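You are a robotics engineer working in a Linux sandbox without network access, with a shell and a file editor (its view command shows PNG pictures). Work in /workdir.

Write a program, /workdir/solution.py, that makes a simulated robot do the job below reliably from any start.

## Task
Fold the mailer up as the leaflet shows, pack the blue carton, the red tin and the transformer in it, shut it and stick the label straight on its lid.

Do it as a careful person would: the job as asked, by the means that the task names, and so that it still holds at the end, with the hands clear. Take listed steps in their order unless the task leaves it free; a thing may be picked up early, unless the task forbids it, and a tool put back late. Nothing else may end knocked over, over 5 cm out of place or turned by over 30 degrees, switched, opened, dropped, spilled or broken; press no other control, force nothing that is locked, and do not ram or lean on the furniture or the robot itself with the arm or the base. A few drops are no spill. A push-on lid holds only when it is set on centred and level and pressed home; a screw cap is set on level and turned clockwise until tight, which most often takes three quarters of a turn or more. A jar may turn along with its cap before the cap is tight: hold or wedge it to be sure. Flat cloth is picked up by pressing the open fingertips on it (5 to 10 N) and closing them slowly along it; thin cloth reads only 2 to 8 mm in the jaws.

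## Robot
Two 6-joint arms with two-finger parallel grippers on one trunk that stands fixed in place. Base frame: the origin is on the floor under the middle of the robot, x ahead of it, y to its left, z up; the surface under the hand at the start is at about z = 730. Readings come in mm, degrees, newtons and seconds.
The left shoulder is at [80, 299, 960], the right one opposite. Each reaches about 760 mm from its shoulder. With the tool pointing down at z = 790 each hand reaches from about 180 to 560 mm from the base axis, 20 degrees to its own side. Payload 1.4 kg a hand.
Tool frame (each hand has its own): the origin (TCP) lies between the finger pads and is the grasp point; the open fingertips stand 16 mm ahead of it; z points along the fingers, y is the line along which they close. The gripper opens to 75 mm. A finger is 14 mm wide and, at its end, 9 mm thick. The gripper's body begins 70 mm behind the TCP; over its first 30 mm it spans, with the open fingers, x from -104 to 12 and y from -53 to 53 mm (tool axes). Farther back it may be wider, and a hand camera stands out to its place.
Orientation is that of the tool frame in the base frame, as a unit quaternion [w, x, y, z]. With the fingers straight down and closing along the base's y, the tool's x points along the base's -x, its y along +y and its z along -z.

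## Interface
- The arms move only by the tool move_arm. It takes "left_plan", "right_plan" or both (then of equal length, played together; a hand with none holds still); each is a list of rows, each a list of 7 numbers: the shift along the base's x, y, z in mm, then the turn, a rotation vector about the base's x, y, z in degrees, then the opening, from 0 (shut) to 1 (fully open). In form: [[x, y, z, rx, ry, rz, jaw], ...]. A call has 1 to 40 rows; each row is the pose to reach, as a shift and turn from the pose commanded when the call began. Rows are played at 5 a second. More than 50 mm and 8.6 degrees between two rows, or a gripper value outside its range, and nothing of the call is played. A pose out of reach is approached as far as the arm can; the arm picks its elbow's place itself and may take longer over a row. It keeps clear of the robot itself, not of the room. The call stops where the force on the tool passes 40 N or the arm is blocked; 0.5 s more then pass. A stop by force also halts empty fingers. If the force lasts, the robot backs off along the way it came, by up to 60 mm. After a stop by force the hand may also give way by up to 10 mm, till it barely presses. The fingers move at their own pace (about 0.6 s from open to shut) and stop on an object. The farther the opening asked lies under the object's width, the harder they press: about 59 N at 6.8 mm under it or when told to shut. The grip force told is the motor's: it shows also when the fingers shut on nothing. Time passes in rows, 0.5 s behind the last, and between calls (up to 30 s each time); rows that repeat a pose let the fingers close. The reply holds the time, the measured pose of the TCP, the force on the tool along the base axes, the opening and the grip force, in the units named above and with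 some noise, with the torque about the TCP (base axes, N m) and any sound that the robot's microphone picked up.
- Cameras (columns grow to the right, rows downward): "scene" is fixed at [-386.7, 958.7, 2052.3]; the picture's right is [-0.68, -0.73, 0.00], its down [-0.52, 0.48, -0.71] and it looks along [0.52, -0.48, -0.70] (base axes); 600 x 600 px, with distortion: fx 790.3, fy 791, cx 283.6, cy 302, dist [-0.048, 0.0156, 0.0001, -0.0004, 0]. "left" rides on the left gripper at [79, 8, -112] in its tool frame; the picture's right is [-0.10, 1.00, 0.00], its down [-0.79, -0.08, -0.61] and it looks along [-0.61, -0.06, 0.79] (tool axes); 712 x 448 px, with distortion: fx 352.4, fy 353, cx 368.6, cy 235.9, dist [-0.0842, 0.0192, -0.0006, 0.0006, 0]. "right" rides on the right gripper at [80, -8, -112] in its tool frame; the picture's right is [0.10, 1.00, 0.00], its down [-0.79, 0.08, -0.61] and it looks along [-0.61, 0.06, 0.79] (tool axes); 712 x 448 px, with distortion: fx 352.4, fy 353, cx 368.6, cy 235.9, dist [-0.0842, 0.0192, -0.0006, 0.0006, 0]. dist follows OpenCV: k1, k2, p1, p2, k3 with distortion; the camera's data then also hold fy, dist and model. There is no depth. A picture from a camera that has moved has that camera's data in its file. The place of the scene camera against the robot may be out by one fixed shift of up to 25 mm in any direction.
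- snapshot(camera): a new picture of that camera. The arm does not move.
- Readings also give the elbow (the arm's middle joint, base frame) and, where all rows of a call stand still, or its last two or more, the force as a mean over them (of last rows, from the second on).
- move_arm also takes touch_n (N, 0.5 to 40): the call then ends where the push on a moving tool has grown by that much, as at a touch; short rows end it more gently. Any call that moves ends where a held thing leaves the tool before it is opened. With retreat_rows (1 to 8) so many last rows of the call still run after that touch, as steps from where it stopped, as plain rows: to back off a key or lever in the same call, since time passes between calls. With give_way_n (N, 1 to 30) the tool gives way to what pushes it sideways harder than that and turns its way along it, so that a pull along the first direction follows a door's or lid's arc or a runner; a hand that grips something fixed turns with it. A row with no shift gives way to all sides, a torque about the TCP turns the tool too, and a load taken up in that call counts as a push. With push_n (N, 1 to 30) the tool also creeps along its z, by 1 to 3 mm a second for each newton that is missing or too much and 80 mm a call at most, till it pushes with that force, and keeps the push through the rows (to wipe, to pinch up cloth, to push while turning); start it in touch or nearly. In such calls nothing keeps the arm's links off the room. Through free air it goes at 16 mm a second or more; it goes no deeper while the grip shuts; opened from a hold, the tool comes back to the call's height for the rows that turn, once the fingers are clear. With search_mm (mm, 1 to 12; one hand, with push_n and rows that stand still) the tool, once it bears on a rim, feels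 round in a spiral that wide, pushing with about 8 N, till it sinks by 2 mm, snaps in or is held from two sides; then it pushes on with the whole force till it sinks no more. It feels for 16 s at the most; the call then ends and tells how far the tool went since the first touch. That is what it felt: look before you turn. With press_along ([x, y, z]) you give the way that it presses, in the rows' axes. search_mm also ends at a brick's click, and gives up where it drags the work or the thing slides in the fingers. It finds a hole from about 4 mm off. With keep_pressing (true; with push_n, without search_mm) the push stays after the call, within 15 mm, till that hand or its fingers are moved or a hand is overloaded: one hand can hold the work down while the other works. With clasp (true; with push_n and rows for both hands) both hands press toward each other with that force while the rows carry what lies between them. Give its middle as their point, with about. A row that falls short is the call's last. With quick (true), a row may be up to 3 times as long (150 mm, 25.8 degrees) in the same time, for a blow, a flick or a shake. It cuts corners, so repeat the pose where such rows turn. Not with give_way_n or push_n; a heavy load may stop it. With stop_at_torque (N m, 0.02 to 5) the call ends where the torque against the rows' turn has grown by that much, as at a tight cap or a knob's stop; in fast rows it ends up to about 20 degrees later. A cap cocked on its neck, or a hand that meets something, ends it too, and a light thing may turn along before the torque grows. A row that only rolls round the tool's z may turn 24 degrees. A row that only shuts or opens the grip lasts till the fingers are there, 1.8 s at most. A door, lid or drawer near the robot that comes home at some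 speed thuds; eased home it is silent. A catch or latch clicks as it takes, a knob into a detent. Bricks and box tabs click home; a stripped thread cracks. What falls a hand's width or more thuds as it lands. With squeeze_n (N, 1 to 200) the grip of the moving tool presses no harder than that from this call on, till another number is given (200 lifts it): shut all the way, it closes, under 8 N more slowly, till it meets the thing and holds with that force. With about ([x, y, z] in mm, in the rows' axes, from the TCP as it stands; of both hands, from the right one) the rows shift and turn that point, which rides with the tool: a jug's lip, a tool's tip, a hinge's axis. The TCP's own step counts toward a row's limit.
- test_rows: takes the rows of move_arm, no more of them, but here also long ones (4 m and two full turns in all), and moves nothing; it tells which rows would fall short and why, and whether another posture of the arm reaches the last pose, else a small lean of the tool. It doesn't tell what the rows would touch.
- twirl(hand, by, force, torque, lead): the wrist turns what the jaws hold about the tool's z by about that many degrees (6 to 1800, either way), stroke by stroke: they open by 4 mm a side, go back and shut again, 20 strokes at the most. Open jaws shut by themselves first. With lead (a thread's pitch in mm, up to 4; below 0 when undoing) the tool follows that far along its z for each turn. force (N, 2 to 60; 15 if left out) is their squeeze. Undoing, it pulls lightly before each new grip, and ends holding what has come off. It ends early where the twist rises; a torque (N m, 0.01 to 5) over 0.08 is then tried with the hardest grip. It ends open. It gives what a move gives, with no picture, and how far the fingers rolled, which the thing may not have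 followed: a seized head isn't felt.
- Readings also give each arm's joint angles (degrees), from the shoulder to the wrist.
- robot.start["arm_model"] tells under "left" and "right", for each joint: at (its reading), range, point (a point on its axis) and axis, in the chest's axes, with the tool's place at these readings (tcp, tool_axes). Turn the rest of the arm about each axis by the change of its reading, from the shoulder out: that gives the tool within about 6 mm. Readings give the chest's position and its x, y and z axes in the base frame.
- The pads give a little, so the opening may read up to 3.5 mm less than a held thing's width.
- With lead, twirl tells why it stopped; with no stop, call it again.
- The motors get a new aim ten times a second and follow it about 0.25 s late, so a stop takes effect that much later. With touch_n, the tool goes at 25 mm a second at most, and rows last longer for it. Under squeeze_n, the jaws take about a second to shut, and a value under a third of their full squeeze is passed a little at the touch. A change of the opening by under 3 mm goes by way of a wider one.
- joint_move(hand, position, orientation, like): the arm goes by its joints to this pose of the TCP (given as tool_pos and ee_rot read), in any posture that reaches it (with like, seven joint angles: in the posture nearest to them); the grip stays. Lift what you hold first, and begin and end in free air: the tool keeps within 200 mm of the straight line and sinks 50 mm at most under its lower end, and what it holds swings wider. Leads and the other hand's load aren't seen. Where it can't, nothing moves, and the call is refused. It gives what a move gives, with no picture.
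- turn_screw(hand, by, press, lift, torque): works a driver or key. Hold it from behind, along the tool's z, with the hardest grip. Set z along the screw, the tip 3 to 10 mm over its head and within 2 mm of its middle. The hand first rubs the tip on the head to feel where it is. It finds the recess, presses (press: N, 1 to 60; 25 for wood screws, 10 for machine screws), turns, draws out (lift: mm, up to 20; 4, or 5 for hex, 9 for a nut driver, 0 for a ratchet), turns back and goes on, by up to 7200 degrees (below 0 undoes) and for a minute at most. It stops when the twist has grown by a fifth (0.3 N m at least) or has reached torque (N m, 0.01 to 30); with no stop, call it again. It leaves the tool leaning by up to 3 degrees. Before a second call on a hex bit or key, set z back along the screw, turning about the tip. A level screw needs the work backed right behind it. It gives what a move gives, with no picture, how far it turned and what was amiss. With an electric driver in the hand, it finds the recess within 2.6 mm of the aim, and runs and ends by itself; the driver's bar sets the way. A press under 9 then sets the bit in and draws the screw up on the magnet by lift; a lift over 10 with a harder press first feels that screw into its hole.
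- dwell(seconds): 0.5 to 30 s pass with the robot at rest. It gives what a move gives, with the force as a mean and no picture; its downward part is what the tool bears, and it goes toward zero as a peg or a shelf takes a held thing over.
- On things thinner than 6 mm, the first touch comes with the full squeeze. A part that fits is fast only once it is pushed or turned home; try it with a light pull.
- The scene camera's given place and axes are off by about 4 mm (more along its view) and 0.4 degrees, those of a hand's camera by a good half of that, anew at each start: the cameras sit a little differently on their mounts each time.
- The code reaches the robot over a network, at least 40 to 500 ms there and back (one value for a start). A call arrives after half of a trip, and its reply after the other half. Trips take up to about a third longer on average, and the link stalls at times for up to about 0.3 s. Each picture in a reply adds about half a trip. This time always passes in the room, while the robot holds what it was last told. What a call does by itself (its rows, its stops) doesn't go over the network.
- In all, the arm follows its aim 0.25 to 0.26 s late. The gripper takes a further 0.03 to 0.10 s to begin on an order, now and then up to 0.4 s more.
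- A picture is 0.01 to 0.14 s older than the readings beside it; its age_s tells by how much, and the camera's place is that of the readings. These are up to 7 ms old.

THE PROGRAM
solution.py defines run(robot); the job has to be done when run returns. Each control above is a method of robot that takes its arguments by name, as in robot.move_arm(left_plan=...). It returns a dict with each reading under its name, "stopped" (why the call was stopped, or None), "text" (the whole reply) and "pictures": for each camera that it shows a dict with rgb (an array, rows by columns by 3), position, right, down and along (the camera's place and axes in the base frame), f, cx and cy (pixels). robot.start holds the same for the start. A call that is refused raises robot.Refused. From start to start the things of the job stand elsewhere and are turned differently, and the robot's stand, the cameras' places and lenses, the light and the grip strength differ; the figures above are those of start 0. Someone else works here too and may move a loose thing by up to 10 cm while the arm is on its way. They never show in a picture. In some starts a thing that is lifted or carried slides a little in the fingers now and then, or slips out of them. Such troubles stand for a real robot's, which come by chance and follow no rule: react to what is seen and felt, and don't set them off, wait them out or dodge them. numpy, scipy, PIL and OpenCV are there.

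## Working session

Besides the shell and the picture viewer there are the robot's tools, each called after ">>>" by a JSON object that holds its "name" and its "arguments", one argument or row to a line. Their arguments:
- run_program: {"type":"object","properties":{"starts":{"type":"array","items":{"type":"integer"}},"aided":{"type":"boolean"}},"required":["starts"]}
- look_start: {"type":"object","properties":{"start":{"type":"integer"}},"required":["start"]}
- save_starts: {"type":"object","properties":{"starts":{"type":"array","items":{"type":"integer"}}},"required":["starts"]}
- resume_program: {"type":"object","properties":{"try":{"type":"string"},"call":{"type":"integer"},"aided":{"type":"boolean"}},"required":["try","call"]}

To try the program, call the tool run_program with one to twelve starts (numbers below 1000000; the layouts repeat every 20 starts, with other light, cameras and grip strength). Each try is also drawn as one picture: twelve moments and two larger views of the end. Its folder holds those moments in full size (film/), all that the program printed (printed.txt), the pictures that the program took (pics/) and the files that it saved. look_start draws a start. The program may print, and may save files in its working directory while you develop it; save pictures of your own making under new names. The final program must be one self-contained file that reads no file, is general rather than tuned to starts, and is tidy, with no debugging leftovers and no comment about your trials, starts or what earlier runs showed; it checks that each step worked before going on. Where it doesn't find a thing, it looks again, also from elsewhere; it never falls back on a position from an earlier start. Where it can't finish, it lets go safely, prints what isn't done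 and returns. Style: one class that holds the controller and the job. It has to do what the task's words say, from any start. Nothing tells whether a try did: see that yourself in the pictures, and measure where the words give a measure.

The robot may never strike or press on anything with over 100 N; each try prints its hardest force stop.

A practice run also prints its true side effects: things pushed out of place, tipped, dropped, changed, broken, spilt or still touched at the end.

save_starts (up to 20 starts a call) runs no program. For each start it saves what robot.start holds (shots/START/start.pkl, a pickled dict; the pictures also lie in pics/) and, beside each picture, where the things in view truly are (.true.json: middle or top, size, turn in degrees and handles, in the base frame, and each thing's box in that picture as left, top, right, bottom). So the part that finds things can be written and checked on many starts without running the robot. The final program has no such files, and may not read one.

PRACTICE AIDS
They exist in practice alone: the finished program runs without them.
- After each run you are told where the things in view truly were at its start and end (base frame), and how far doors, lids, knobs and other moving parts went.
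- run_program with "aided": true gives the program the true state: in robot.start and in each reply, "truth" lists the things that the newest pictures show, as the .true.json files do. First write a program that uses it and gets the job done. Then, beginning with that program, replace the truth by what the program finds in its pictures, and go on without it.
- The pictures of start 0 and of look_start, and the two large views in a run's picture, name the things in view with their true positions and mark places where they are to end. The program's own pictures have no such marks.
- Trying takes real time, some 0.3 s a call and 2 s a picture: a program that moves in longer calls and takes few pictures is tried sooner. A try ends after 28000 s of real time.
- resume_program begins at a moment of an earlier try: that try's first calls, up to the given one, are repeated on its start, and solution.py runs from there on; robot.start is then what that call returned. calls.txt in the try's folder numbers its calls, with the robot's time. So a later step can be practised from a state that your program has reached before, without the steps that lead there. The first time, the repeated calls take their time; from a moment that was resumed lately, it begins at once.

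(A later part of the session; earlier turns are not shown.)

```bash
cd /workdir; cat src/a_head.py src/b_core.py
```

```text
"""Folds a roll-end mailer, packs three goods in it, shuts it and sticks the label on its lid.

Lengths are in mm, angles in degrees, forces in N. The mailer's frame has its origin under the middle
of the floor panel, x toward the lid and y to the left. A fold angle is 0 where the card lies flat.
"""
import re
from collections import namedtuple
from itertools import product

import cv2
import numpy as np
from scipy.optimize import least_squares
from scipy.spatial.transform import Rotation

Waypoint = namedtuple("Waypoint", "pos rot jaw push", defaults=[np.zeros(3)])
Panel = namedtuple("Panel", "parent pivot axis outline")
Part = namedtuple("Part", "colour layer corners")
Good = namedtuple("Good", "parts half_size slot pitches offset")
Grasp = namedtuple("Grasp", "turn pitch width jaw height")

HANDS = ("left", "right")
SIDE = {"left": 1, "right": -1}
OTHER = {"left": "right", "right": "left"}
JOINTS = [0, 1, 3, 4, 5, 6]
STIFFNESS = np.array([290, 300, 320, 16, 15.5, 9])
DOWN = np.diag([-1.0, 1.0, -1.0])
WIDE = 75.0
TIP = 16.0
FINGERTIPS = np.array([[5.3, -39.5, 15.2], [5.3, 39.5, 15.2]])
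# Spheres (x, y, z, radius) in the tool's frame: one finger, counted from its pad, and the rest of the hand.
FINGER = np.array([(3, 4, 12, 4), (-3, 4, 12, 4), (1, 6, -6, 6), (-16, 6, -6, 6), (-3, 9, -30, 9), (-40, 9, -32, 9),
                   (-70, 11, -52, 11), (-90, 16, -56, 9)])
HAND = np.array([*product((-84, -46, -8), (-33, 0, 33), [-86], [25]), (-44, 0, -125, 34), (-44, 0, -166, 34),
                 (50, 0, -112, 12), (88, 0, -127, 20)])
WRIST = np.array([-44, 0, -166])

BOARD_Z = 741.0
CARD = 2.6
NEAREST = 340.0
EAR = [(62, 90), (115.5, 90), (113.5, 120), (99.5, 146), (66, 146), (62, 142)]
WING = [(119, 82), (226.2, 82), (208.1, 131.8), (168, 131.8), (151.3, 122.6), (137.3, 112.6), (128.2, 103.9), (122, 94)]
PANELS = {
    "floor": Panel(None, None, None, [(-59, -93), (59, -93), (59, 93), (-59, 93)]),
    "front": Panel("floor", (-59, 0), (0, 1, 0), [(-117.5, -90), (-59, -90), (-59, 90), (-117.5, 90)]),
    "back": Panel("floor", (59, 0), (0, -1, 0), [(59, -90), (117.5, -90), (117.5, 90), (59, 90)]),
    "lid": Panel("back", (117.5, 0), (0, -1, 0), [(117.5, -82), (232, -82), (232, 82), (117.5, 82)]),
    "flap": Panel("lid", (232, 0), (0, -1, 0), [
        (232, -78), (265, -78), (274, -75), (281, -69), (284, -60), (284, 60), (281, 69), (274, 75), (265, 78), (232, 78)]),
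    **{f"{hand} {name}": Panel(parent.format(hand), (0, side * outline[0][1]), (side, 0, 0), np.multiply(outline, [1, side]))
       for hand, side in SIDE.items() for name, parent, outline in (
           ("front ear", "front", np.multiply(EAR, [-1, 1])),
           ("back ear", "back", EAR),
           ("wing", "lid", WING),
           ("outer", "floor", [(-60.5, 93), (60.5, 93), (60.5, 151.5), (-60.5, 151.5)]),
           ("top", "{} outer", [(-56.7, 151.5), (56.7, 151.5), (56.4, 158.5), (-56.4, 158.5)]),
           ("inner", "{} top", [(-56.4, 158.5), (56.4, 158.5), (53.7, 215.6), (-53.7, 215.6)]))}}

# For each ear: the jaws' opening at first, and the tool's pitch, lean and yaw at -8, 40, 90 and 150 degrees of its sweep.
EAR_SWEEP = {
    "right back ear": (70, ((20, -60, 68), (2, -60, 60), (-19, -50, 82), (-24, -48, 90))),
    "right front ear": (34, ((-16, -48, 86), (-18, -52, 90), (-3, -52, 80), (5, -52, 76))),
    "left back ear": (50, ((12, 21, 84), (15, 27, 86), (-10, 32, 82), (-30, 35, 70))),
    "left front ear": (34, ((-17, 32, 76), (-20, 33, 82), (-10, 35, 86), (1, 36, 87)))}

# Boxes with a margin around the flat mailer: the board, the table, the label feeder and the leaning leaflet.
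FURNITURE = [((-500, -400, -50), (290, 400, -3)), ((-500, -400, -50), (600, 400, -12)), ((140, -341, 0), (272, -209, 80)),
             *(((295 + 0.7 * z, -335, -11), (560, 150, z + 20)) for z in range(0, 241, 30))]
# The bench on the left and what stands on it, with y counted from its edge.
BENCH = [((-500, -2, 83), (330, 500, 128)), ((-500, 21, -50), (330, 500, 90)), ((-400, 54, 0), (310, 500, 150)),
         ((-400, 99, 0), (310, 500, 450))]
SHELF = (-500, -900, 780), (178, 900, 885)

# Each good: its looks, half its size, its place in the mailer, the tool's pitches there, and how far behind its middle it is held.
GOODS = {
    "blue carton": Good([Part("blue", 0, list(product((-28, 28), (-28, 28), (-11, 11)))),
                         Part("grey", 1, list(product((-27, 27), (-27, 11), [11])))], (28, 28, 11), (24, 33), (36, 45), 8),
    "red tin": Good([Part("red", 0, [(25 * np.cos(a), 25 * np.sin(a), z) for a in np.arange(0, 6.28, 0.26) for z in (4, 10)])],
                    (25, 25, 10), (27, -34), (41, 47), 0),
    "transformer": Good([Part("yellow", 0, list(product((-13, 13), (8, 16.5), (-8, 8)))),
                         Part("yellow", 0, list(product((-13, 13), (-16.5, -8), (-8, 8)))),
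                         Part("grey", 0, list(product((-22, 22), (-8, 8), (-11, 11))))], (22, 17, 11), (-26, -30), (14, 17), 0)}
GRIP = np.array([0, 0, 13.0])
LABEL = [Part("white", 0, list(product((-45, 45), (-35, 35), [0])))]
LABEL_AT = (2, -18)


class Packer:
    """The controller of both arms and the job."""

    class Failed(Exception):
        """A step of the job could not be done."""

    def __init__(self, robot):
        self.robot = robot
        self.state = robot.start
        self.chest = np.array(robot.start["chest position"], float)
        self.model = {h: self.read_model(robot.start["arm_model"][h]) for h in HANDS}
        self.error = {h: np.zeros(21) for h in HANDS}
        self.command = {h: self.read_pose(h) for h in HANDS}
        self.jaw = dict.fromkeys(HANDS, WIDE)
        self.goal = dict.fromkeys(HANDS)
        self.drifted = False
        self.clicked = False
        self.balance = {h: self.white_balance(robot.start["pictures"][h]["rgb"]) for h in HANDS} | {"scene": np.ones(3)}
        self.goods = {}
        self.marks = self.outline_marks()
        self.box = np.zeros(3)
        self.home = np.zeros(3)
        self.bench = 374.0
        self.folds = dict.fromkeys(PANELS, 0.0)

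    # ---- geometry

    @staticmethod
    def sin(angle):
        return np.sin(np.radians(angle))

    @staticmethod
    def cos(angle):
        return np.cos(np.radians(angle))

    @staticmethod
    def unit(v):
        v = np.asarray(v, float)
        return v / (np.linalg.norm(v, axis=-1, keepdims=True) + 1e-12)

    @staticmethod
    def about(axis, radians):
        x, y, z = axis
        k = np.array([[0, -z, y], [z, 0, -x], [-y, x, 0]])
        return np.eye(3) + np.sin(radians) * k + (1 - np.cos(radians)) * k @ k

    def turn(self, x=0.0, y=0.0, z=0.0):
        return self.about(self.unit([x, y, z]), np.radians(np.linalg.norm([x, y, z])))

    @staticmethod
    def turn_between(a, b):
        """The rotation vector that takes orientation a to b."""
        return Rotation.from_matrix(b @ a.T).as_rotvec(degrees=True)

    def tilt(self, pitch, lean, yaw):
        """The tool pointing down, turned by yaw, then its rear end leant toward +y and pitched toward +x."""
        return self.turn(y=pitch) @ self.turn(x=-lean) @ self.turn(z=yaw) @ DOWN

    def blend(self, start, end, share):
        return self.turn(*(np.clip(share, 0, 1) * self.turn_between(start, end))) @ start

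    # ---- the mailer's shape

    def frames(self, folds):
        """Each panel's turn and shift in the mailer's frame."""
        frames = {"floor": (np.eye(3), np.zeros(3))}
        for name, panel in PANELS.items():
            if panel.parent:
                rot, shift = frames[panel.parent]
                fold = self.about(panel.axis, np.radians(folds.get(name, 0)))
                pivot = np.array([*panel.pivot, CARD / 2])
                frames[name] = rot @ fold, rot @ (pivot - fold @ pivot) + shift
        return frames

    def on(self, panel, folds, point, lying="floor"):
        """Where a point of the flat blank is at these folds, with one panel lying on the board."""
        frames = self.frames(folds)
        (rot, shift), (base, origin) = frames[panel], frames[lying]
        return (rot @ point + shift - origin) @ base

    def normal(self, panel, folds):
        """The direction in which a panel folds on."""
        return self.frames(folds)[panel][0][:, 2]

    def placed(self, points, box=None):
        """Points of the mailer's frame in the room."""
        x, y, yaw = self.box if box is None else box
        return np.asarray(points, float) @ self.turn(z=yaw).T + [x, y, BOARD_Z]

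    def local(self, points):
        """Points of the room in the mailer's frame."""
        return (points - self.placed([0, 0, 0])) @ self.turn(z=self.box[2])

    # ---- the arms' kinematics

    def read_model(self, model):
        return dict(
            at=np.radians(model["at"])[JOINTS], range=np.radians(model["range"])[JOINTS],
            point=np.array(model["point"])[JOINTS] + self.chest,
            axis=self.unit(np.array(model["axis"])[JOINTS]), tcp=np.array(model["tcp"]) + self.chest,
            axes=Rotation.from_matrix(np.array(model["tool_axes"]).T).as_matrix())

    def read_pose(self, hand):
        w, x, y, z = self.state[hand + "_ee_rot"]
        return np.array(self.state[hand + "_tool_pos"], float), Rotation.from_quat([x, y, z, w]).as_matrix()

    def chain(self, hand, q):
        """The tool's pose and each joint's point and axis at these angles."""
        model = self.model[hand]
        rot, shift, points, axes = np.eye(3), np.zeros(3), [], []
        for point, axis, angle in zip(model["point"], model["axis"], q - model["at"]):
            point, axis = rot @ point + shift, rot @ axis
            step = self.about(axis, angle)
            rot, shift = step @ rot, step @ (shift - point) + point
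            points.append(point)
            axes.append(axis)
        return rot @ model["tcp"] + shift, rot @ model["axes"], np.array(points), np.array(axes)

    def limits(self, hand, margin):
        return self.model[hand]["range"] + np.radians([margin, -margin])

    def solve(self, hand, pos, rot, q, offset=0.0, margin=0.0):
        """Joint angles for a pose, searched from q, and what is left of the error."""
        limits = self.limits(hand, margin)
        for _ in range(60):
            p, r, points, axes = self.chain(hand, q + offset)
            miss = np.r_[pos - p, np.radians(self.turn_between(r, rot)) * 200]
            if np.linalg.norm(miss) < 0.03:
                break
            jac = np.vstack([np.cross(axes, p - points).T, 200 * axes.T])
            free = ~(((q <= limits[:, 0]) & (jac.T @ miss < 0)) | ((q >= limits[:, 1]) & (jac.T @ miss > 0)))
            jac = jac * free
            step = np.linalg.solve(jac.T @ jac + 25 * np.eye(6), jac.T @ miss)
            q = np.clip(q + step * 0.3 / max(0.3, np.abs(step).max()), limits[:, 0], limits[:, 1])
        return q, np.linalg.norm(miss)

    def joints(self, hand):
        q = np.radians(self.state[hand + "_joint angles"])[JOINTS]
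        return self.solve(hand, *self.read_pose(hand), q)[0]

    def true_pose(self, hand, q, error=None):
        """Where the tool really is at these joint readings.

        The error holds the joints' offsets, the shift and lean of the arm's base, the shift and turn
        of the camera on its mount, and the shift of the fingertips."""
        error = self.error[hand] if error is None else error
        pos, rot = self.chain(hand, q + np.radians(error[:6]))[:2]
        base, lean = self.model[hand]["point"][0], self.turn(*error[9:12])
        return lean @ (pos + rot @ error[18:21] - base) + base + error[6:9], lean @ rot

    def true_joints(self, hand, pos, rot, q):
        """The joint readings at which the tool really has this pose, and the miss."""
        error = self.error[hand]
        base, lean = self.model[hand]["point"][0], self.turn(*error[9:12])
        pos = lean.T @ (pos - rot @ error[18:21] - base - error[6:9]) + base
        return self.solve(hand, pos, lean.T @ rot, q, np.radians(error[:6]), margin=1.5)

    def pose(self, hand):
        return self.true_pose(hand, self.joints(hand))

    def aim(self, hand):
        """The true pose that the hand is now commanded to."""
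        return self.true_pose(hand, self.solve(hand, *self.command[hand], self.joints(hand))[0])

    def fingertip(self, hand, on_tool=(0, 0, TIP)):
        """Where a point of the tool is, in the mailer's frame."""
        pos, rot = self.pose(hand)
        return self.local(pos + rot @ on_tool)

    def posture(self, hand, pos, rot):
        """The joint readings for a pose and how far they stay from their ends; below zero where it is out of reach."""
        q, miss = self.true_joints(hand, pos, rot, self.model[hand]["at"])
        limits = self.model[hand]["range"]
        return q, np.degrees(np.r_[q - limits[:, 0], limits[:, 1] - q, q[2] - np.radians(21)]).min() if miss < 0.5 else -5 - miss

    def width(self, hand):
        return self.state[hand + "_width"]

    # ---- motion

    def at(self, point, rot, jaw=0.0, on_tool=(0, 0, TIP), push=(0, 0, 0)):
        """The waypoint that puts a point of the tool at a point of the mailer's frame, pushing as told."""
        yaw = self.turn(z=self.box[2])
        return Waypoint(self.placed(point) - yaw @ rot @ on_tool, yaw @ rot, jaw, yaw @ push)

    @staticmethod
    def moved(waypoint, shift=(0, 0, 0), back=0.0):
        """The waypoint shifted in the room and drawn back along the fingers."""
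        return waypoint._replace(pos=waypoint.pos + shift - back * waypoint.rot[:, 2])

    def go(self, hand, path, **options):
        self.move({hand: path}, **options)

    def both(self, path_of, **options):
        self.move({hand: path_of(hand) for hand in HANDS}, **options)

    def move(self, paths, step=35.0, hold=0, **options):
        """Takes one hand or both through lists of waypoints, and then holds still for some rows."""
        last = {h: self.goal[h] or Waypoint(*self.aim(h), self.jaw[h]) for h in paths}
        joints = {h: self.joints(h) for h in paths}
        rows = []
        for k in range(max(map(len, paths.values()))):
            goal = {h: Waypoint(*path[min(k, len(path) - 1)]) for h, path in paths.items()}
            swings = {h: self.swing(h, last[h], goal[h], joints[h]) for h in paths}
            count = int(np.ceil(max(max(
                np.linalg.norm(goal[h].pos - last[h].pos) / step, swings[h][0] / 7,
                np.linalg.norm(goal[h].push - last[h].push) / 4, 0.5) for h in paths)))
            for share in np.arange(1, count + 1) / count:
                row = {}
                for h in paths:
                    pos = last[h].pos + share * (goal[h].pos - last[h].pos)
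                    push = last[h].push + share * (goal[h].push - last[h].push)
                    joints[h], miss = self.true_joints(h, pos, swings[h][1](share), joints[h])
                    if miss > 40:
                        raise self.Failed(f"the {h} hand cannot reach {np.round(pos)}")
                    row[h] = Waypoint(*self.chain(h, self.braced(h, joints[h], push))[:2], goal[h].jaw)
                rows.append(row)
            last = goal
        self.goal.update(last)
        self.play(rows + rows[-1:] * hold, **options)

    def swing(self, hand, start, goal, q):
        """How far the tool turns between two waypoints, and its orientation on the way.

        A wide turn follows the joints, so that the wrist takes the way round that it can."""
        turn = np.linalg.norm(self.turn_between(start.rot, goal.rot))
        if turn < 60:
            return turn, lambda share: self.blend(start.rot, goal.rot, share)
        end = self.posture(hand, goal.pos, goal.rot)[0]

        def between(share):
            return self.true_pose(hand, q + share * (end - q))[1] if share < 1 else goal.rot

        return 10 * max(np.linalg.norm(self.turn_between(between(k / 10), between((k + 1) / 10)))
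                        for k in range(10)), between

    def braced(self, hand, q, push):
        """The joint command under which the soft joints stay at q while the fingertips push."""
        pos, rot, points, axes = self.chain(hand, q)
        q = q + np.cross(axes, pos + TIP * rot[:, 2] - points) @ push / 1000 / STIFFNESS
        return np.clip(q, *self.limits(hand, 1.0).T)

    def spaced(self, rows):
        """The rows, with more between them where a step would be longer than the robot takes."""
        last, spaced = {h: Waypoint(*self.command[h], 0) for h in HANDS}, []
        for row in rows:
            count = int(max(max(np.linalg.norm(w.pos - last[h].pos) / 48,
                                np.linalg.norm(self.turn_between(last[h].rot, w.rot)) / 8.4) for h, w in row.items())) + 1
            spaced += [{h: Waypoint(last[h].pos + share * (w.pos - last[h].pos), self.blend(last[h].rot, w.rot, share), w.jaw)
                        for h, w in row.items()} for share in np.arange(1, count + 1) / count]
            last.update(row)
        return spaced

    def play(self, rows, **options):
        """Plays rows of commanded poses, and goes on where card leaving the jaws or a slight shortfall cuts a call."""
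        cuts = 0
        while rows:
            rows = self.spaced(rows)
            part = rows[:40]
            self.state = self.robot.move_arm(**options, **{
                h + "_plan": [[float(v) for v in (*(row[h].pos - self.command[h][0]),
                                                  *self.turn_between(self.command[h][1], row[h].rot), row[h].jaw / WIDE)]
                              for row in part] for h in part[0]})
            text, stopped = self.state["text"], self.state["stopped"]
            self.clicked |= "click" in text
            short = re.search(r"short by ([\d.]+) mm", text)
            if not stopped and not short:
                for h, last in part[-1].items():
                    self.command[h], self.jaw[h] = last[:2], last.jaw
                rows = rows[40:]
                continue
            named = re.search(r"row (\d+)", text)
            cut = min(int(named[1]), len(part)) - 1 if named else len(part) - 1
            for h, last in part[cut].items():
                self.command[h], self.jaw[h] = last[:2], last.jaw
            reset = [h for h in HANDS if stopped or f"{h} hand out of reach" in text]
            rows = [{**{h: Waypoint(*self.command[h], self.jaw[h]) for h in reset}, **row} for row in rows[cut:]]
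            self.command.update({h: self.read_pose(h) for h in reset})
            self.drifted, cuts = True, cuts + 1
            if cuts > 8 or not ("left the tool" in (stopped or "") or short and float(short[1]) < 15):
                self.goal = dict.fromkeys(HANDS)
                raise self.Failed(stopped or "a pose was out of reach")
            rows = rows[1:] if short else rows

    def wait(self, seconds):
        self.state = self.robot.dwell(seconds=seconds)
        self.clicked |= "click" in self.state["text"]

    def resync(self):
        """After a stop, tells the robot anew which poses its free hands are commanded to."""
        for hand in HANDS * self.drifted:
            pos, rot = self.command[hand]
            try:
                self.state = self.robot.joint_move(
                    hand=hand, position=pos.tolist(), orientation=np.roll(Rotation.from_matrix(rot).as_quat(), 1).tolist(),
                    like=self.state[hand + "_joint angles"])
            except self.robot.Refused:
                return
        self.drifted = False

    def settle(self, hand, goal, tolerance=0.6, tries=3):
        """Goes to a waypoint in free air, takes out what the soft joints leave of the way, and tells how much."""
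        self.go(hand, [goal], hold=1)
        for _ in range(tries):
            now, aim = self.pose(hand), self.aim(hand)
            if np.linalg.norm(goal.pos - now[0]) < tolerance:
                break
            self.go(hand, [(aim[0] + 0.8 * (goal.pos - now[0]), aim[1], goal.jaw)], hold=1)
        return self.aim(hand)[0] - goal.pos

    def here(self, hand, jaw=None):
        return Waypoint(*self.pose(hand), self.jaw[hand] if jaw is None else jaw)

    def parked(self, hand):
        return Waypoint(np.array([270.0, SIDE[hand] * 330 + 30, 1000.0]), DOWN, self.jaw[hand])

    def via(self, hand, rot, jaw=0.0):
        """The way to a new orientation: a wide turn is made upright and well beside the mailer."""
        def upright(r):
            return self.about(self.unit(np.cross(r[:, 2], [0, 0, -1])), np.arccos(np.clip(-r[2, 2], -1, 1))) @ r

        now, then = upright(self.aim(hand)[1]), upright(rot)
        if np.linalg.norm(self.turn_between(now, then)) < 50:
            return []
        beside = self.placed([0, SIDE[hand] * 245, 165])
        return [Waypoint(beside, now, jaw), Waypoint(beside, then, jaw)]

    def reach(self, hand, path, **options):
        self.go(hand, self.via(hand, path[0].rot, path[0].jaw) + path, **options)

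    # ---- keeping clear

    def obstacles(self, but=None):
        """The furniture, the mailer's panels and the goods as boxes: orientations, middles and half sizes."""
        boxes = [(self.turn(z=self.home[2]), self.placed(np.add(low, high) / 2, self.home), np.subtract(high, low) / 2)
                 for low, high in FURNITURE]
        edge = [self.home[0], self.home[1] + self.bench, BOARD_Z]
        boxes += [(np.eye(3), np.mean(ends, 0), np.ptp(ends, 0) / 2) for ends in (SHELF, *np.add(BENCH, edge))]
        for name, (rot, shift) in self.frames(self.folds).items():
            low, high = np.min(PANELS[name].outline, 0), np.max(PANELS[name].outline, 0)
            boxes.append((self.turn(z=self.box[2]) @ rot, self.placed(rot @ [*(low + high) / 2, CARD / 2] + shift),
                          [*(high - low) / 2, 0 if name == "floor" else CARD]))
        boxes += [(self.attitude(pose), pose[:3], GOODS[name].half_size) for name, pose in self.goods.items() if name != but]
        return [np.array(column) for column in zip(*boxes)]

    @staticmethod
    def gap(spheres, boxes):
        rots, middles, halves = boxes
        out = np.abs(np.einsum("sbi,bij->sbj", spheres[:, None, :3] - middles, rots)) - halves
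        return np.min(np.linalg.norm(np.maximum(out, 0), axis=2) + np.minimum(out.max(2), 0) - spheres[:, 3:])

    def room(self, hand, waypoint, boxes, load=0.0):
        """The least of the hand's distance to the boxes and of what its joints have left."""
        pos, rot, jaw = waypoint[:3]
        own = np.vstack([*((FINGER + [0, jaw / 2, 0, 0]) * [1, side, 1, 1] for side in (1, -1)), HAND, [*GRIP, load]])
        room = self.gap(np.c_[own[:, :3] @ rot.T + pos, own[:, 3]], boxes)
        if room < -8:
            return room - 50
        q, slack = self.posture(hand, pos, rot)
        tcp, axes, points, _ = self.chain(hand, q + np.radians(self.error[hand][:6]))
        motor = pos + rot @ WRIST + np.outer([1.2, 2], points[4] - tcp - axes @ WRIST)
        return min(room, self.gap(np.c_[motor, [36, 36]], boxes), slack + 1)

    @staticmethod
    def best(choices, room_of, enough=4.0):
        """The first choice with enough room, or else the roomiest."""
        tried = []
        for choice in choices:
            tried.append((room_of(choice), choice))
            if tried[-1][0] >= enough:
                break
        return max(tried, key=lambda pair: pair[0])

    def travel(self, hand, goal, holding=None, **options):
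        """Goes to a waypoint by the first of a few ways that is clear: straight, round the mailer's side, or over the top."""
        start, boxes = Waypoint(*self.aim(hand), goal.jaw), self.obstacles(holding)

        def aside(waypoint):
            x, y, z = self.local(waypoint.pos)
            return waypoint._replace(pos=self.placed([x, SIDE[hand] * max(SIDE[hand] * y, 250), max(z, 120)]))

        def above(waypoint, z):
            return self.moved(waypoint, [0, 0, max(0, BOARD_Z + z - waypoint.pos[2])])

        def room_of(way):
            rooms = [99]
            for a, b in zip([start] + way, way):
                turn, between = self.swing(hand, a, b, self.posture(hand, a.pos, a.rot)[0])
                count = int(max(np.linalg.norm(b.pos - a.pos) / 30, turn / 12)) + 1
                rooms += [self.room(hand, (a.pos + k / count * (b.pos - a.pos), between(k / count), goal.jaw), boxes, 34)
                          for k in range(1, count + 1)]
            return min(rooms[:-1])

        middle = Waypoint((start.pos + goal.pos) / 2, self.blend(start.rot, goal.rot, 0.5), goal.jaw)
        ways = [[], [aside(middle)], [aside(start)], [aside(goal)], [aside(start), aside(goal)],
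                *([above(start, z), above(goal, z)] for z in (170, 220, 280))]
        self.go(hand, self.best((way + [goal] for way in ways), room_of)[1], **options)
```

```bash
cd /workdir; cat src/c_vision.py
```

```text
    # ---- cameras

    @staticmethod
    def white_balance(rgb):
        """The gains that give the green mat its usual colour."""
        ratios = np.log((rgb[:200] + 8.0) / (rgb[:200, :, 1:2] + 8.0)).reshape(-1, 3)
        mat = np.median(ratios[ratios[:, 0] < np.percentile(ratios[:, 0], 6) + 0.08], 0)
        return np.exp(np.clip([-0.21, 0, -0.11] - mat, -0.12, 0.12))

    def look(self, camera):
        """A view taken once the picture stands still, since the hand may come to rest later than its readings."""
        details = []
        for _ in range(6):
            picture = self.robot.snapshot(camera=camera)["pictures"][camera]
            green = np.log(picture["rgb"][:200, :, 1] + 8.0)
            details.append((cv2.GaussianBlur(green, (0, 0), 1.5) - cv2.GaussianBlur(green, (0, 0), 5)).ravel())
            if len(details) > 1 and np.corrcoef(details[-2:])[0, 1] > 0.9:
                break
            self.wait(0.5)
        return self.view(camera, picture)

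    def view(self, camera, picture):
        """A picture with its lens, its corrected pose and its colour measures."""
        rgb = (picture["rgb"] * self.balance[camera]).astype(np.float32)
        axes = np.array([picture["right"], picture["down"], picture["along"]]).T
        view = dict(
            camera=camera, rgb=rgb, dist=np.array(picture["dist"], float),
            focal=np.array([picture["f"], picture.get("fy", picture["f"])]),
            centre=np.array([picture["cx"], picture["cy"]]),
            pos=np.array(picture["position"], float), rot=Rotation.from_matrix(axes).as_matrix(),
            redness=np.log((rgb[..., 0] + 8) / (rgb[..., 1] + 8)),
            warmth=rgb[..., 0] - 0.5 * (rgb[..., 1] + rgb[..., 2]))
        view["card"] = (view["redness"] > 0.14).astype(np.float32) - (view["redness"] < -0.1)
        if camera in HANDS:
            view["q"] = self.joints(camera)
            pos, rot = self.chain(camera, view["q"])[:2]
            view["mount"] = rot.T @ (view["pos"] - pos), rot.T @ view["rot"]
            view["pos"], view["rot"] = self.camera_pose(view)
        return view

    def camera_pose(self, view, error=None):
        error = self.error[view["camera"]] if error is None else error
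        pos, rot = self.true_pose(view["camera"], view["q"], error)
        offset, axes = view["mount"]
        return pos + rot @ (offset + error[12:15]), rot @ self.turn(*error[15:18]) @ axes

    @staticmethod
    def project(view, points, pose=None):
        pos, rot = pose or (view["pos"], view["rot"])
        c = (np.asarray(points, float) - pos) @ rot
        x, y = (np.clip(c[..., i] / np.maximum(c[..., 2], 1e-3), -9, 9) for i in (0, 1))
        k1, k2, p1, p2, k3 = view["dist"]
        r2 = np.minimum(x * x + y * y, 3.0)
        gain = 1 + r2 * (k1 + r2 * (k2 + r2 * k3))
        u = x * gain + 2 * p1 * x * y + p2 * (r2 + 2 * x * x)
        v = y * gain + p1 * (r2 + 2 * y * y) + 2 * p2 * x * y
        return np.stack([u, v], -1) * view["focal"] + view["centre"]

    @staticmethod
    def sample(image, pixels):
        pixels = np.clip(pixels, -99, 9999).astype(np.float32)
        return cv2.remap(image, pixels[..., 0], pixels[..., 1], cv2.INTER_LINEAR)

    @staticmethod
    def hull_mask(view, shapes):
        """The pixels that the convex shapes around these sets of pixels cover."""
        mask = np.zeros(view["card"].shape, np.uint8)
        for pixels in shapes:
            cv2.fillConvexPoly(mask, cv2.convexHull(np.round(8 * pixels.reshape(-1, 2)).astype(np.int32)), 1, shift=3)
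        return mask

    def plan_view(self, view, image, xs, ys, z):
        """The picture as seen from above, on a grid in the level plane at height z."""
        x, y = np.meshgrid(xs, ys, indexing="ij")
        return self.sample(image, self.project(view, np.stack([x, y, np.full(x.shape, z)], -1)))

    def gaze(self, target, rot, distance):
        """The waypoint from which a hand's camera sees the target just beyond the fingertips."""
        return Waypoint(target - rot @ (np.array([79, 0, -112]) + distance * np.array([-0.42, 0, 0.91])), rot, WIDE)

    def peek(self, hand, target, distances, but=None):
        """A view of a target, from a place where the hand has room and nothing stands in between."""
        boxes, side = self.obstacles(but), SIDE[hand]

        def room_of(waypoint):
            ray = waypoint.pos + waypoint.rot @ [79, 0, -112] - target
            sight = np.c_[target + np.outer(np.linspace(50 / np.linalg.norm(ray), 1, 12), ray), np.full(12, 22)]
            room = self.room(hand, waypoint, boxes, 36)
            return min(room if room > 3 else room - 100, self.gap(sight, boxes))

        goals = (self.gaze(target, self.turn(z=side * yaw) @ self.tilt(pitch, 0, 0), distance)
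                 for pitch, distance, yaw in product((-8, -25, -42), distances, (0, -30, 30, -60, 60, -90)))
        self.travel(hand, self.best(goals, room_of, enough=8)[1], hold=1)
        return self.look(hand)

    # ---- seeing the mailer

    def outline_marks(self):
        """Points along each panel's outline on the flat blank: panel, place, and the directions along and out."""
        marks = []
        for index, panel in enumerate(PANELS.values()):
            outline = np.c_[panel.outline, np.zeros(len(panel.outline))]
            for a, b in zip(outline, np.roll(outline, -1, 0)):
                along, count = self.unit(b - a), int(np.linalg.norm(b - a) / 5)
                out = np.cross(along, [0, 0, 1])
                out *= np.sign(out @ (a - outline.mean(0)))
                marks += [(index, a + (k + 0.5) / count * (b - a), along, out) for k in range(count)]
        return [np.array(column) for column in zip(*marks)]

    def folded(self, panels, points, box, folds):
        """Where points of the flat blank, each on the panel of its index, are in the room."""
        rots, shifts = map(np.array, zip(*self.frames(folds).values()))
        return self.placed(np.einsum("nij,...nj->...ni", rots[panels], points) + shifts[panels], box)

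    def silhouette(self, view, box, folds, pose=None):
        shapes = []
        for (rot, shift), panel in zip(self.frames(folds).values(), PANELS.values()):
            corners = np.array([(*p, z) for z in (0, CARD) for p in panel.outline])
            corners = np.vstack([corners, (corners + np.roll(corners, 1, 0)) / 2])
            shapes.append(self.project(view, self.placed(corners @ rot.T + shift, box), pose))
        return self.hull_mask(view, shapes)

    def edges(self, view, box, folds, reach, pose=None):
        """Where card meets mat near the model's silhouette: panels, blank points, pixels and their normals."""
        panels, points, along, out = self.marks
        pixels, ahead, outside, upper = self.project(view, self.folded(
            panels, np.array([points, points + along, points + out, points + [0, 0, CARD]]), box, folds), pose)
        across = self.unit(ahead - pixels)[:, ::-1] * [1, -1]
        across *= np.sign(np.sum(across * (outside - pixels), 1))[:, None]
        top = np.sum(across * (upper - pixels), 1) > 0
        pixels, points = np.where(top[:, None], upper, pixels), points + np.outer(top, [0, 0, CARD])
        covered = self.sample(self.silhouette(view, box, folds, pose), pixels + np.multiply.outer([2.5, 8], across))
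        keep = ~covered.any(0) & np.all((pixels > 8) & (pixels < np.subtract(view["card"].shape[::-1], 8)), axis=1)
        keep[0] = True
        panels, points, pixels, across = panels[keep], points[keep], pixels[keep], across[keep]
        steps = np.arange(-reach - 6, reach + 6.01, 0.5)
        grid = pixels[:, None] + steps[None, :, None] * across[:, None]
        red, warm = (sum(self.sample(view[key], grid + k * across[:, None, ::-1] * [1, -1]) for k in (-1, 0, 1)) / 3
                     for key in ("redness", "warmth"))
        i = np.arange(12, len(steps) - 12)
        drop = warm[:, i - 2] - warm[:, i + 2]
        score = drop * ((red[:, i - 6] > 0.12) & (np.minimum(red[:, i + 8], red[:, i + 12]) < -0.08))
        rows, peak = np.arange(len(points)), np.clip(score.argmax(1), 1, len(i) - 2)
        before, best, after = (drop[rows, peak + k] for k in (-1, 0, 1))
        shift = steps[i][peak] + np.clip((before - after) / np.minimum(before - 2 * best + after, -1e-6), -2, 2) / 4
        good = score[rows, peak] > 5
        return panels[good], points[good], (pixels + shift[:, None] * across)[good], across[good]

    def misfit(self, view, edges, box, folds, pose=None):
        panels, points, found, across = edges
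        return np.sum((self.project(view, self.folded(panels, points, box, folds), pose) - found) * across, 1)

    def fit_mailer(self, views, box, loose):
        """The mailer's place and its loose folds that fit the views best, and the number of edge points that agree."""
        start = np.r_[box, [self.folds[name] for name in loose]]
        spread = np.r_[30, 30, 15, np.full(len(loose), 4.0)]
        x, agree = start, 0

        def folds_at(x):
            return {**self.folds, **dict(zip(loose, x[3:]))}

        for reach in (30, 20, 12, 7, 4):
            edges = [self.edges(view, x[:3], folds_at(x), reach) for view in views]
            fit = least_squares(lambda x: np.concatenate(
                [self.misfit(v, e, x[:3], folds_at(x)) for v, e in zip(views, edges)] + [(x - start) / spread]),
                x, loss="cauchy", f_scale=max(1.0, reach / 5), max_nfev=12)
            x, agree = fit.x, np.sum(np.abs(fit.fun[:-len(x)]) < 1.8)
        return x[:3], folds_at(x), agree

    def likeness(self, view, box, folds):
        """How well the view shows card just inside the model's silhouette and mat just outside."""
        mask, kernel = self.silhouette(view, box, folds), np.ones((17, 17), np.uint8)
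        return np.sum(view["card"] * (2.0 * mask - cv2.erode(mask, kernel) - cv2.dilate(mask, kernel)))

    def lookout(self, hand):
        return self.at([-20, SIDE[hand] * 230, 170], self.tilt(0, SIDE[hand] * 22, SIDE[hand] * -90), WIDE)

    def locate(self, loose=()):
        """Looks at the mailer from beside it and updates its place and the folds named; returns the views."""
        for enough in (220, 220, 120):
            self.both(lambda h: self.via(h, self.lookout(h).rot, WIDE) + [self.lookout(h)], hold=1)
            self.resync()
            views = [self.look(h) for h in HANDS]
            box, folds, agree = self.fit_mailer(views, self.box, loose)
            if agree >= enough:
                self.box, self.folds = box, folds
                return views
            around = [self.box + [x, y, 0] for x in range(-108, 109, 12) for y in range(-108, 109, 12)]
            self.box = max(around, key=lambda box: sum(self.likeness(v, box, self.folds) for v in views))
        raise self.Failed("the mailer is not seen in the shape that it should have")

    def support(self, views, folds, rather_than):
        """From -1 to 1, how far the views speak for some fold angles and against others."""
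        votes = pixels = 0
        for view in views:
            one, other = (self.silhouette(view, self.box, {**self.folds, **f}).astype(int) for f in (folds, rather_than))
            votes += np.sum(view["card"] * (one - other))
            pixels += np.sum(np.abs(view["card"] * (one - other)))
        return votes / (pixels + 100)

    # ---- seeing the goods and the label

    @staticmethod
    def colour(view, name):
        """From -1 to 1, how much each pixel looks like a colour."""
        if name not in view:
            red, green, blue = np.log(view["rgb"] + 8).transpose(2, 0, 1)
            grey = np.minimum(0.13 - np.abs(red - green - 0.03), 0.16 - np.abs(blue - green + 0.04))
            if name == "white":
                mat = np.median(green[view["card"] < 0]) if (view["card"] < 0).any() else 4.6
                grey = np.minimum(grey, green - mat - 0.25)
            margin = {"blue": np.minimum(blue - green - 0.12, blue - red - 0.24), "grey": 2 * grey, "white": 2 * grey,
                      "red": np.minimum(red - green - 0.42, red + blue - 2 * green - 0.24),
                      "yellow": np.minimum(green - blue - 0.6, 3 * green - blue - 2 * red - 0.3)}[name]
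            size = 9 if name in ("white", "red") else 5
            share = cv2.morphologyEx(np.clip(margin / 0.1, -1, 1), cv2.MORPH_CLOSE, np.ones((size, size), np.uint8))
            view[name] = cv2.GaussianBlur(share, (0, 0), 0.7) * (0.6 if name == "grey" else 1)
        return view[name]

    def spot(self, view, colour, z, near, reach):
        """The middle of the largest patch of a colour around a place, or None."""
        xs, ys = (np.arange(-reach, reach, 2.0) + middle for middle in near[:2])
        plan = (self.plan_view(view, self.colour(view, colour), xs, ys, z) > 0.3).astype(np.uint8)
        plan[xs > self.home[0] + 370] = 0
        plan[:, ys > self.home[1] + 410] = 0
        plan = cv2.morphologyEx(plan, cv2.MORPH_OPEN, np.ones((2, 2), np.uint8))
        _, labels, _, middles = cv2.connectedComponentsWithStats(cv2.morphologyEx(plan, cv2.MORPH_CLOSE, np.ones((15, 15), np.uint8)))
        areas = np.bincount(labels.ravel(), plan.ravel())
        if areas.max() < 35:
            return None
        j, i = middles[areas.argmax()]
        return np.array([xs[0] + 2 * i, ys[0] + 2 * j, z])

    def see_bench(self, view):
        """Measures how far to the left of the flat mailer the bench's wooden edge overhangs the table."""
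        xs, ys = np.arange(40, 200.0), np.arange(364, 415.0)
        wood = np.median(self.plan_view(view, view["redness"], self.home[0] + xs, self.home[1] + ys, BOARD_Z + 86), 0) > 0.15
        solid = np.convolve(wood, np.ones(12), "valid") == 12
        if solid.any():
            self.bench = ys[solid.argmax()]

    def attitude(self, pose):
        """The orientation in a thing's pose: x, y, z, yaw, and its tip about the room's x and y."""
        return self.turn(pose[4], pose[5]) @ self.turn(z=pose[3])

    def agreement(self, view, parts, pose):
        """The sum over a thing's drawn pixels of how well their colours agree with the view, and their weight."""
        rot = self.attitude(pose)
        solids = [(part, part.corners @ rot.T + pose[:3]) for part in parts]
        solids.sort(key=lambda solid: (solid[0].layer, -np.linalg.norm(solid[1].mean(0) - view["pos"])))
        shapes = [self.project(view, corners) for _, corners in solids]
        low, high = (np.clip(end, 0, view["card"].shape[::-1]).astype(int) for end in (
            np.vstack(shapes).min(0) - 1, np.vstack(shapes).max(0) + 2))
        if min(high - low) < 3:
            return 0.0, 0.0
        drawn, weight = np.zeros((2, *(high - low)[::-1]), np.float32)
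        for (part, _), pixels in zip(solids, shapes):
            fine = np.zeros(3 * np.array(drawn.shape), np.float32)
            cv2.fillConvexPoly(fine, cv2.convexHull(np.round(24 * (pixels - low) + 8).astype(np.int32)), 1, shift=3)
            cover = cv2.resize(fine, drawn.shape[::-1], interpolation=cv2.INTER_AREA)
            drawn += cover * (self.colour(view, part.colour)[low[1]:high[1], low[0]:high[0]] - drawn)
            weight += cover * ((0.6 if part.colour == "grey" else 1) - weight)
        return drawn.sum(), weight.sum()

    def fit_thing(self, views, parts, pose, spread, yaws=(0,)):
        """The pose near a given one in which a thing's drawing agrees best with the views, and how well, up to 1."""
        random, spread = np.random.default_rng(0), np.array(spread, float)
        weight = np.array([0, 0, 1, 0, 1, 1]) / (spread + 1e-6)

        def cost(trial):
            return 4 * np.sum(((trial - pose) * weight) ** 2) - sum(self.agreement(v, parts, trial)[0] for v in views)

        def refine(mean, spread, rounds, count):
            for _ in range(rounds):
                best = np.array(sorted(mean + spread * random.standard_normal((count, 6)), key=cost)[:count // 5])
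                mean, spread = best.mean(0), 0.6 * spread + 0.4 * np.sqrt(np.mean((best - mean) ** 2, 0))
            return mean

        rough = min((refine(pose + [0, 0, 0, yaw, 0, 0], spread, 5, 25) for yaw in yaws), key=cost)
        found = refine(rough, 0.6 * spread, 16, 40)
        score, weight_of_pixels = np.transpose([self.agreement(v, parts, found) for v in views])
        return found, np.min(score / (weight_of_pixels + 100))

    # ---- calibration, with the flat blank as the target

    def spot_blank(self, views):
        """A rough place of the flat blank: the best match of its shape, card inside, mat around."""
        cell = 4.0
        xs, ys = np.arange(0, 950, cell), np.arange(-350, 600, cell)
        evidence = sum(np.clip(self.plan_view(v, v["redness"], xs, ys, BOARD_Z + CARD) / 0.2, -1, 1) for v in views)
        best = (-np.inf, None)
        for yaw in range(-30, 31, 3):
            shape, kernel = np.zeros((130, 140), np.uint8), np.ones((11, 11), np.uint8)
            for panel in PANELS.values():
                corners = np.array(panel.outline) @ self.turn(z=yaw)[:2, :2].T / cell + [45, 70]
                cv2.fillPoly(shape, [np.round(corners[:, ::-1]).astype(np.int32)], 1)
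            rim, ring = shape - cv2.erode(shape, kernel), cv2.dilate(shape, kernel) - shape
            score = cv2.matchTemplate(evidence, (rim / rim.sum() - ring / ring.sum()).astype(np.float32), cv2.TM_CCORR)
            i, j = np.unravel_index(score.argmax(), score.shape)
            best = max(best, (score[i, j], (xs[i + 45], ys[j + 70], float(yaw))))
        return np.array(best[1])

    def match_blank(self, view):
        """Adds the blank's edges to a view whose pose is only roughly known; tells whether enough of them agree."""
        pos, rot = view["pos"], view["rot"]
        for reach in (30, 20, 12, 6, 3):
            edges = self.edges(view, self.box, {}, reach, (pos, rot))
            if len(edges[0]) < 40:
                return False
            pull = np.repeat([1, 3], 3) * (0.01 if reach < 10 else 0.1)
            fit = least_squares(
                lambda x: np.r_[self.misfit(view, edges, self.box, {}, (pos + x[:3], self.turn(*x[3:]) @ rot)), x * pull],
                np.zeros(6), loss="cauchy", f_scale=max(0.5, reach / 5))
            pos, rot = pos + fit.x[:3], self.turn(*fit.x[3:]) @ rot
        close = np.abs(fit.fun[:-6]) < 1.2
        view["edges"] = [part[close] for part in edges]
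        return close.sum() >= 50 and close.mean() > 0.7

    def fingertips_seen(self, views):
        """The two open fingertips in a hand's pictures, where they stand still against card and mat."""
        colour = np.mean([np.linalg.norm(v["rgb"] - v["rgb"].mean(2, keepdims=True), axis=2)
                          + 0.3 * v["rgb"].mean(2) for v in views], 0).astype(np.float32)
        found = []
        for near in self.project(views[0], FINGERTIPS, views[0]["mount"]):
            u, v = np.meshgrid(near[0] + np.arange(-28, 28, 0.25), near[1] + np.arange(-22, 40, 0.25))
            patch = self.sample(colour, np.stack([u, v], -1))
            finger, beyond = np.percentile(patch[-40:], 15), np.median(patch[:24])
            _, labels, stats, _ = cv2.connectedComponentsWithStats((patch < (finger + beyond) / 2).astype(np.uint8))
            if len(stats) < 2 or beyond < 1.5 * finger:
                return None
            mask = labels == 1 + stats[1:, cv2.CC_STAT_AREA].argmax()
            end = mask & (v < v[mask].min() + 4)
            found.append([u[end].mean(), v[end].mean()])
        return np.array(found)

    def fit_arms(self, views):
        """Fits both arms' errors and the blank's place to the matched views; returns each view's misfit."""
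        spread = np.repeat([0.4, 3, 8, 0.3, 1.5, 0.25, 3], 3)
        prior = np.r_[spread, spread, 100, 100, 30]
        centre = np.r_[np.zeros(42), self.box]
        own = {h: [v for v in views if v["camera"] == h] for h in HANDS}
        tips = {h: self.fingertips_seen(own[h]) if len(own[h]) > 3 else None for h in HANDS}

        def errors(x):
            return {"left": x[:21], "right": x[21:42]}

        def of_views(x):
            for view in views:
                _, points, found, across = view["edges"]
                pixels = self.project(view, self.placed(points, x[42:]), self.camera_pose(view, errors(x)[view["camera"]]))
                yield np.sum((pixels - found) * across, 1) / np.sqrt(len(points))

        def of_tips(x):
            for hand, error in errors(x).items():
                if tips[hand] is not None:
                    offset, axes = own[hand][0]["mount"]
                    mount = offset + error[12:15], self.turn(*error[15:18]) @ axes
                    yield 0.7 * (self.project(own[hand][0], FINGERTIPS, mount) - tips[hand]).ravel()

        fit = least_squares(lambda x: np.concatenate([*of_views(x), *of_tips(x), 0.25 * (x - centre) / prior]),
                            np.r_[self.error["left"], self.error["right"], self.box], x_scale=prior, max_nfev=12)
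        self.error, self.box = errors(fit.x), fit.x[42:]
        self.goal = dict.fromkeys(HANDS)
        return np.array([np.linalg.norm(r) for r in of_views(fit.x)])

    def study_blank(self, hand, views):
        """Adds views of the blank from many postures of one arm."""
        side = SIDE[hand]
        for yaw, pitch, roll, ahead, distance in (
                (0, 10, 0, 10, 320), (-40, 5, 0, 20, 290), (-80, -5, 0, 20, 260), (-90, -22, 0, 10, 300), (-90, -45, 10, 20, 290),
                (-50, -30, -20, 60, 240),
                (0, -20, -25, 90, 240), (35, 0, -30, 30, 260), (0, 15, 10, 0, 230), (-30, 0, 25, 20, 250),
                (0, -30, 0, 130, 230)):
            rot = self.turn(z=side * yaw) @ self.tilt(pitch, -side * roll, 0)
            goals = (self.gaze(self.placed([ahead - back, side * (20 + back), 0]), rot, distance) for back in range(0, 81, 20))
            goal = next((g for g in goals if self.posture(hand, g.pos, g.rot)[1] > 3), None)
            if goal:
                self.go(hand, [goal], hold=1)
                view = self.look(hand)
                if self.match_blank(view):
                    views.append(view)
                    if sum(v["camera"] == hand for v in views) in (1, 3):
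                        self.fit_arms(views)
        self.go(hand, [self.parked(hand)])

    def calibrate(self):
        """Finds the blank, and from views of it how the arms' readings differ from their true poses."""
        first = [self.view(camera, picture) for camera, picture in self.robot.start["pictures"].items()]
        self.both(lambda hand: [self.parked(hand)])
        for _ in range(3):
            self.box, views = self.spot_blank(first), []
            for hand in HANDS:
                self.study_blank(hand, views)
            if all(sum(v["camera"] == h for v in views) >= 5 for h in HANDS) and self.fit_arms(views).max() < 3:
                self.home = self.box.copy()
                return
            self.error = {h: np.zeros(21) for h in HANDS}
            self.both(lambda hand: [self.gaze(np.array([400.0, 50 + SIDE[hand] * 150, BOARD_Z]), DOWN, 380)], hold=1)
            first = [self.look(camera) for camera in ("scene", *HANDS)]
            self.both(lambda hand: [self.parked(hand)])
        raise self.Failed("the flat mailer was not found")
```

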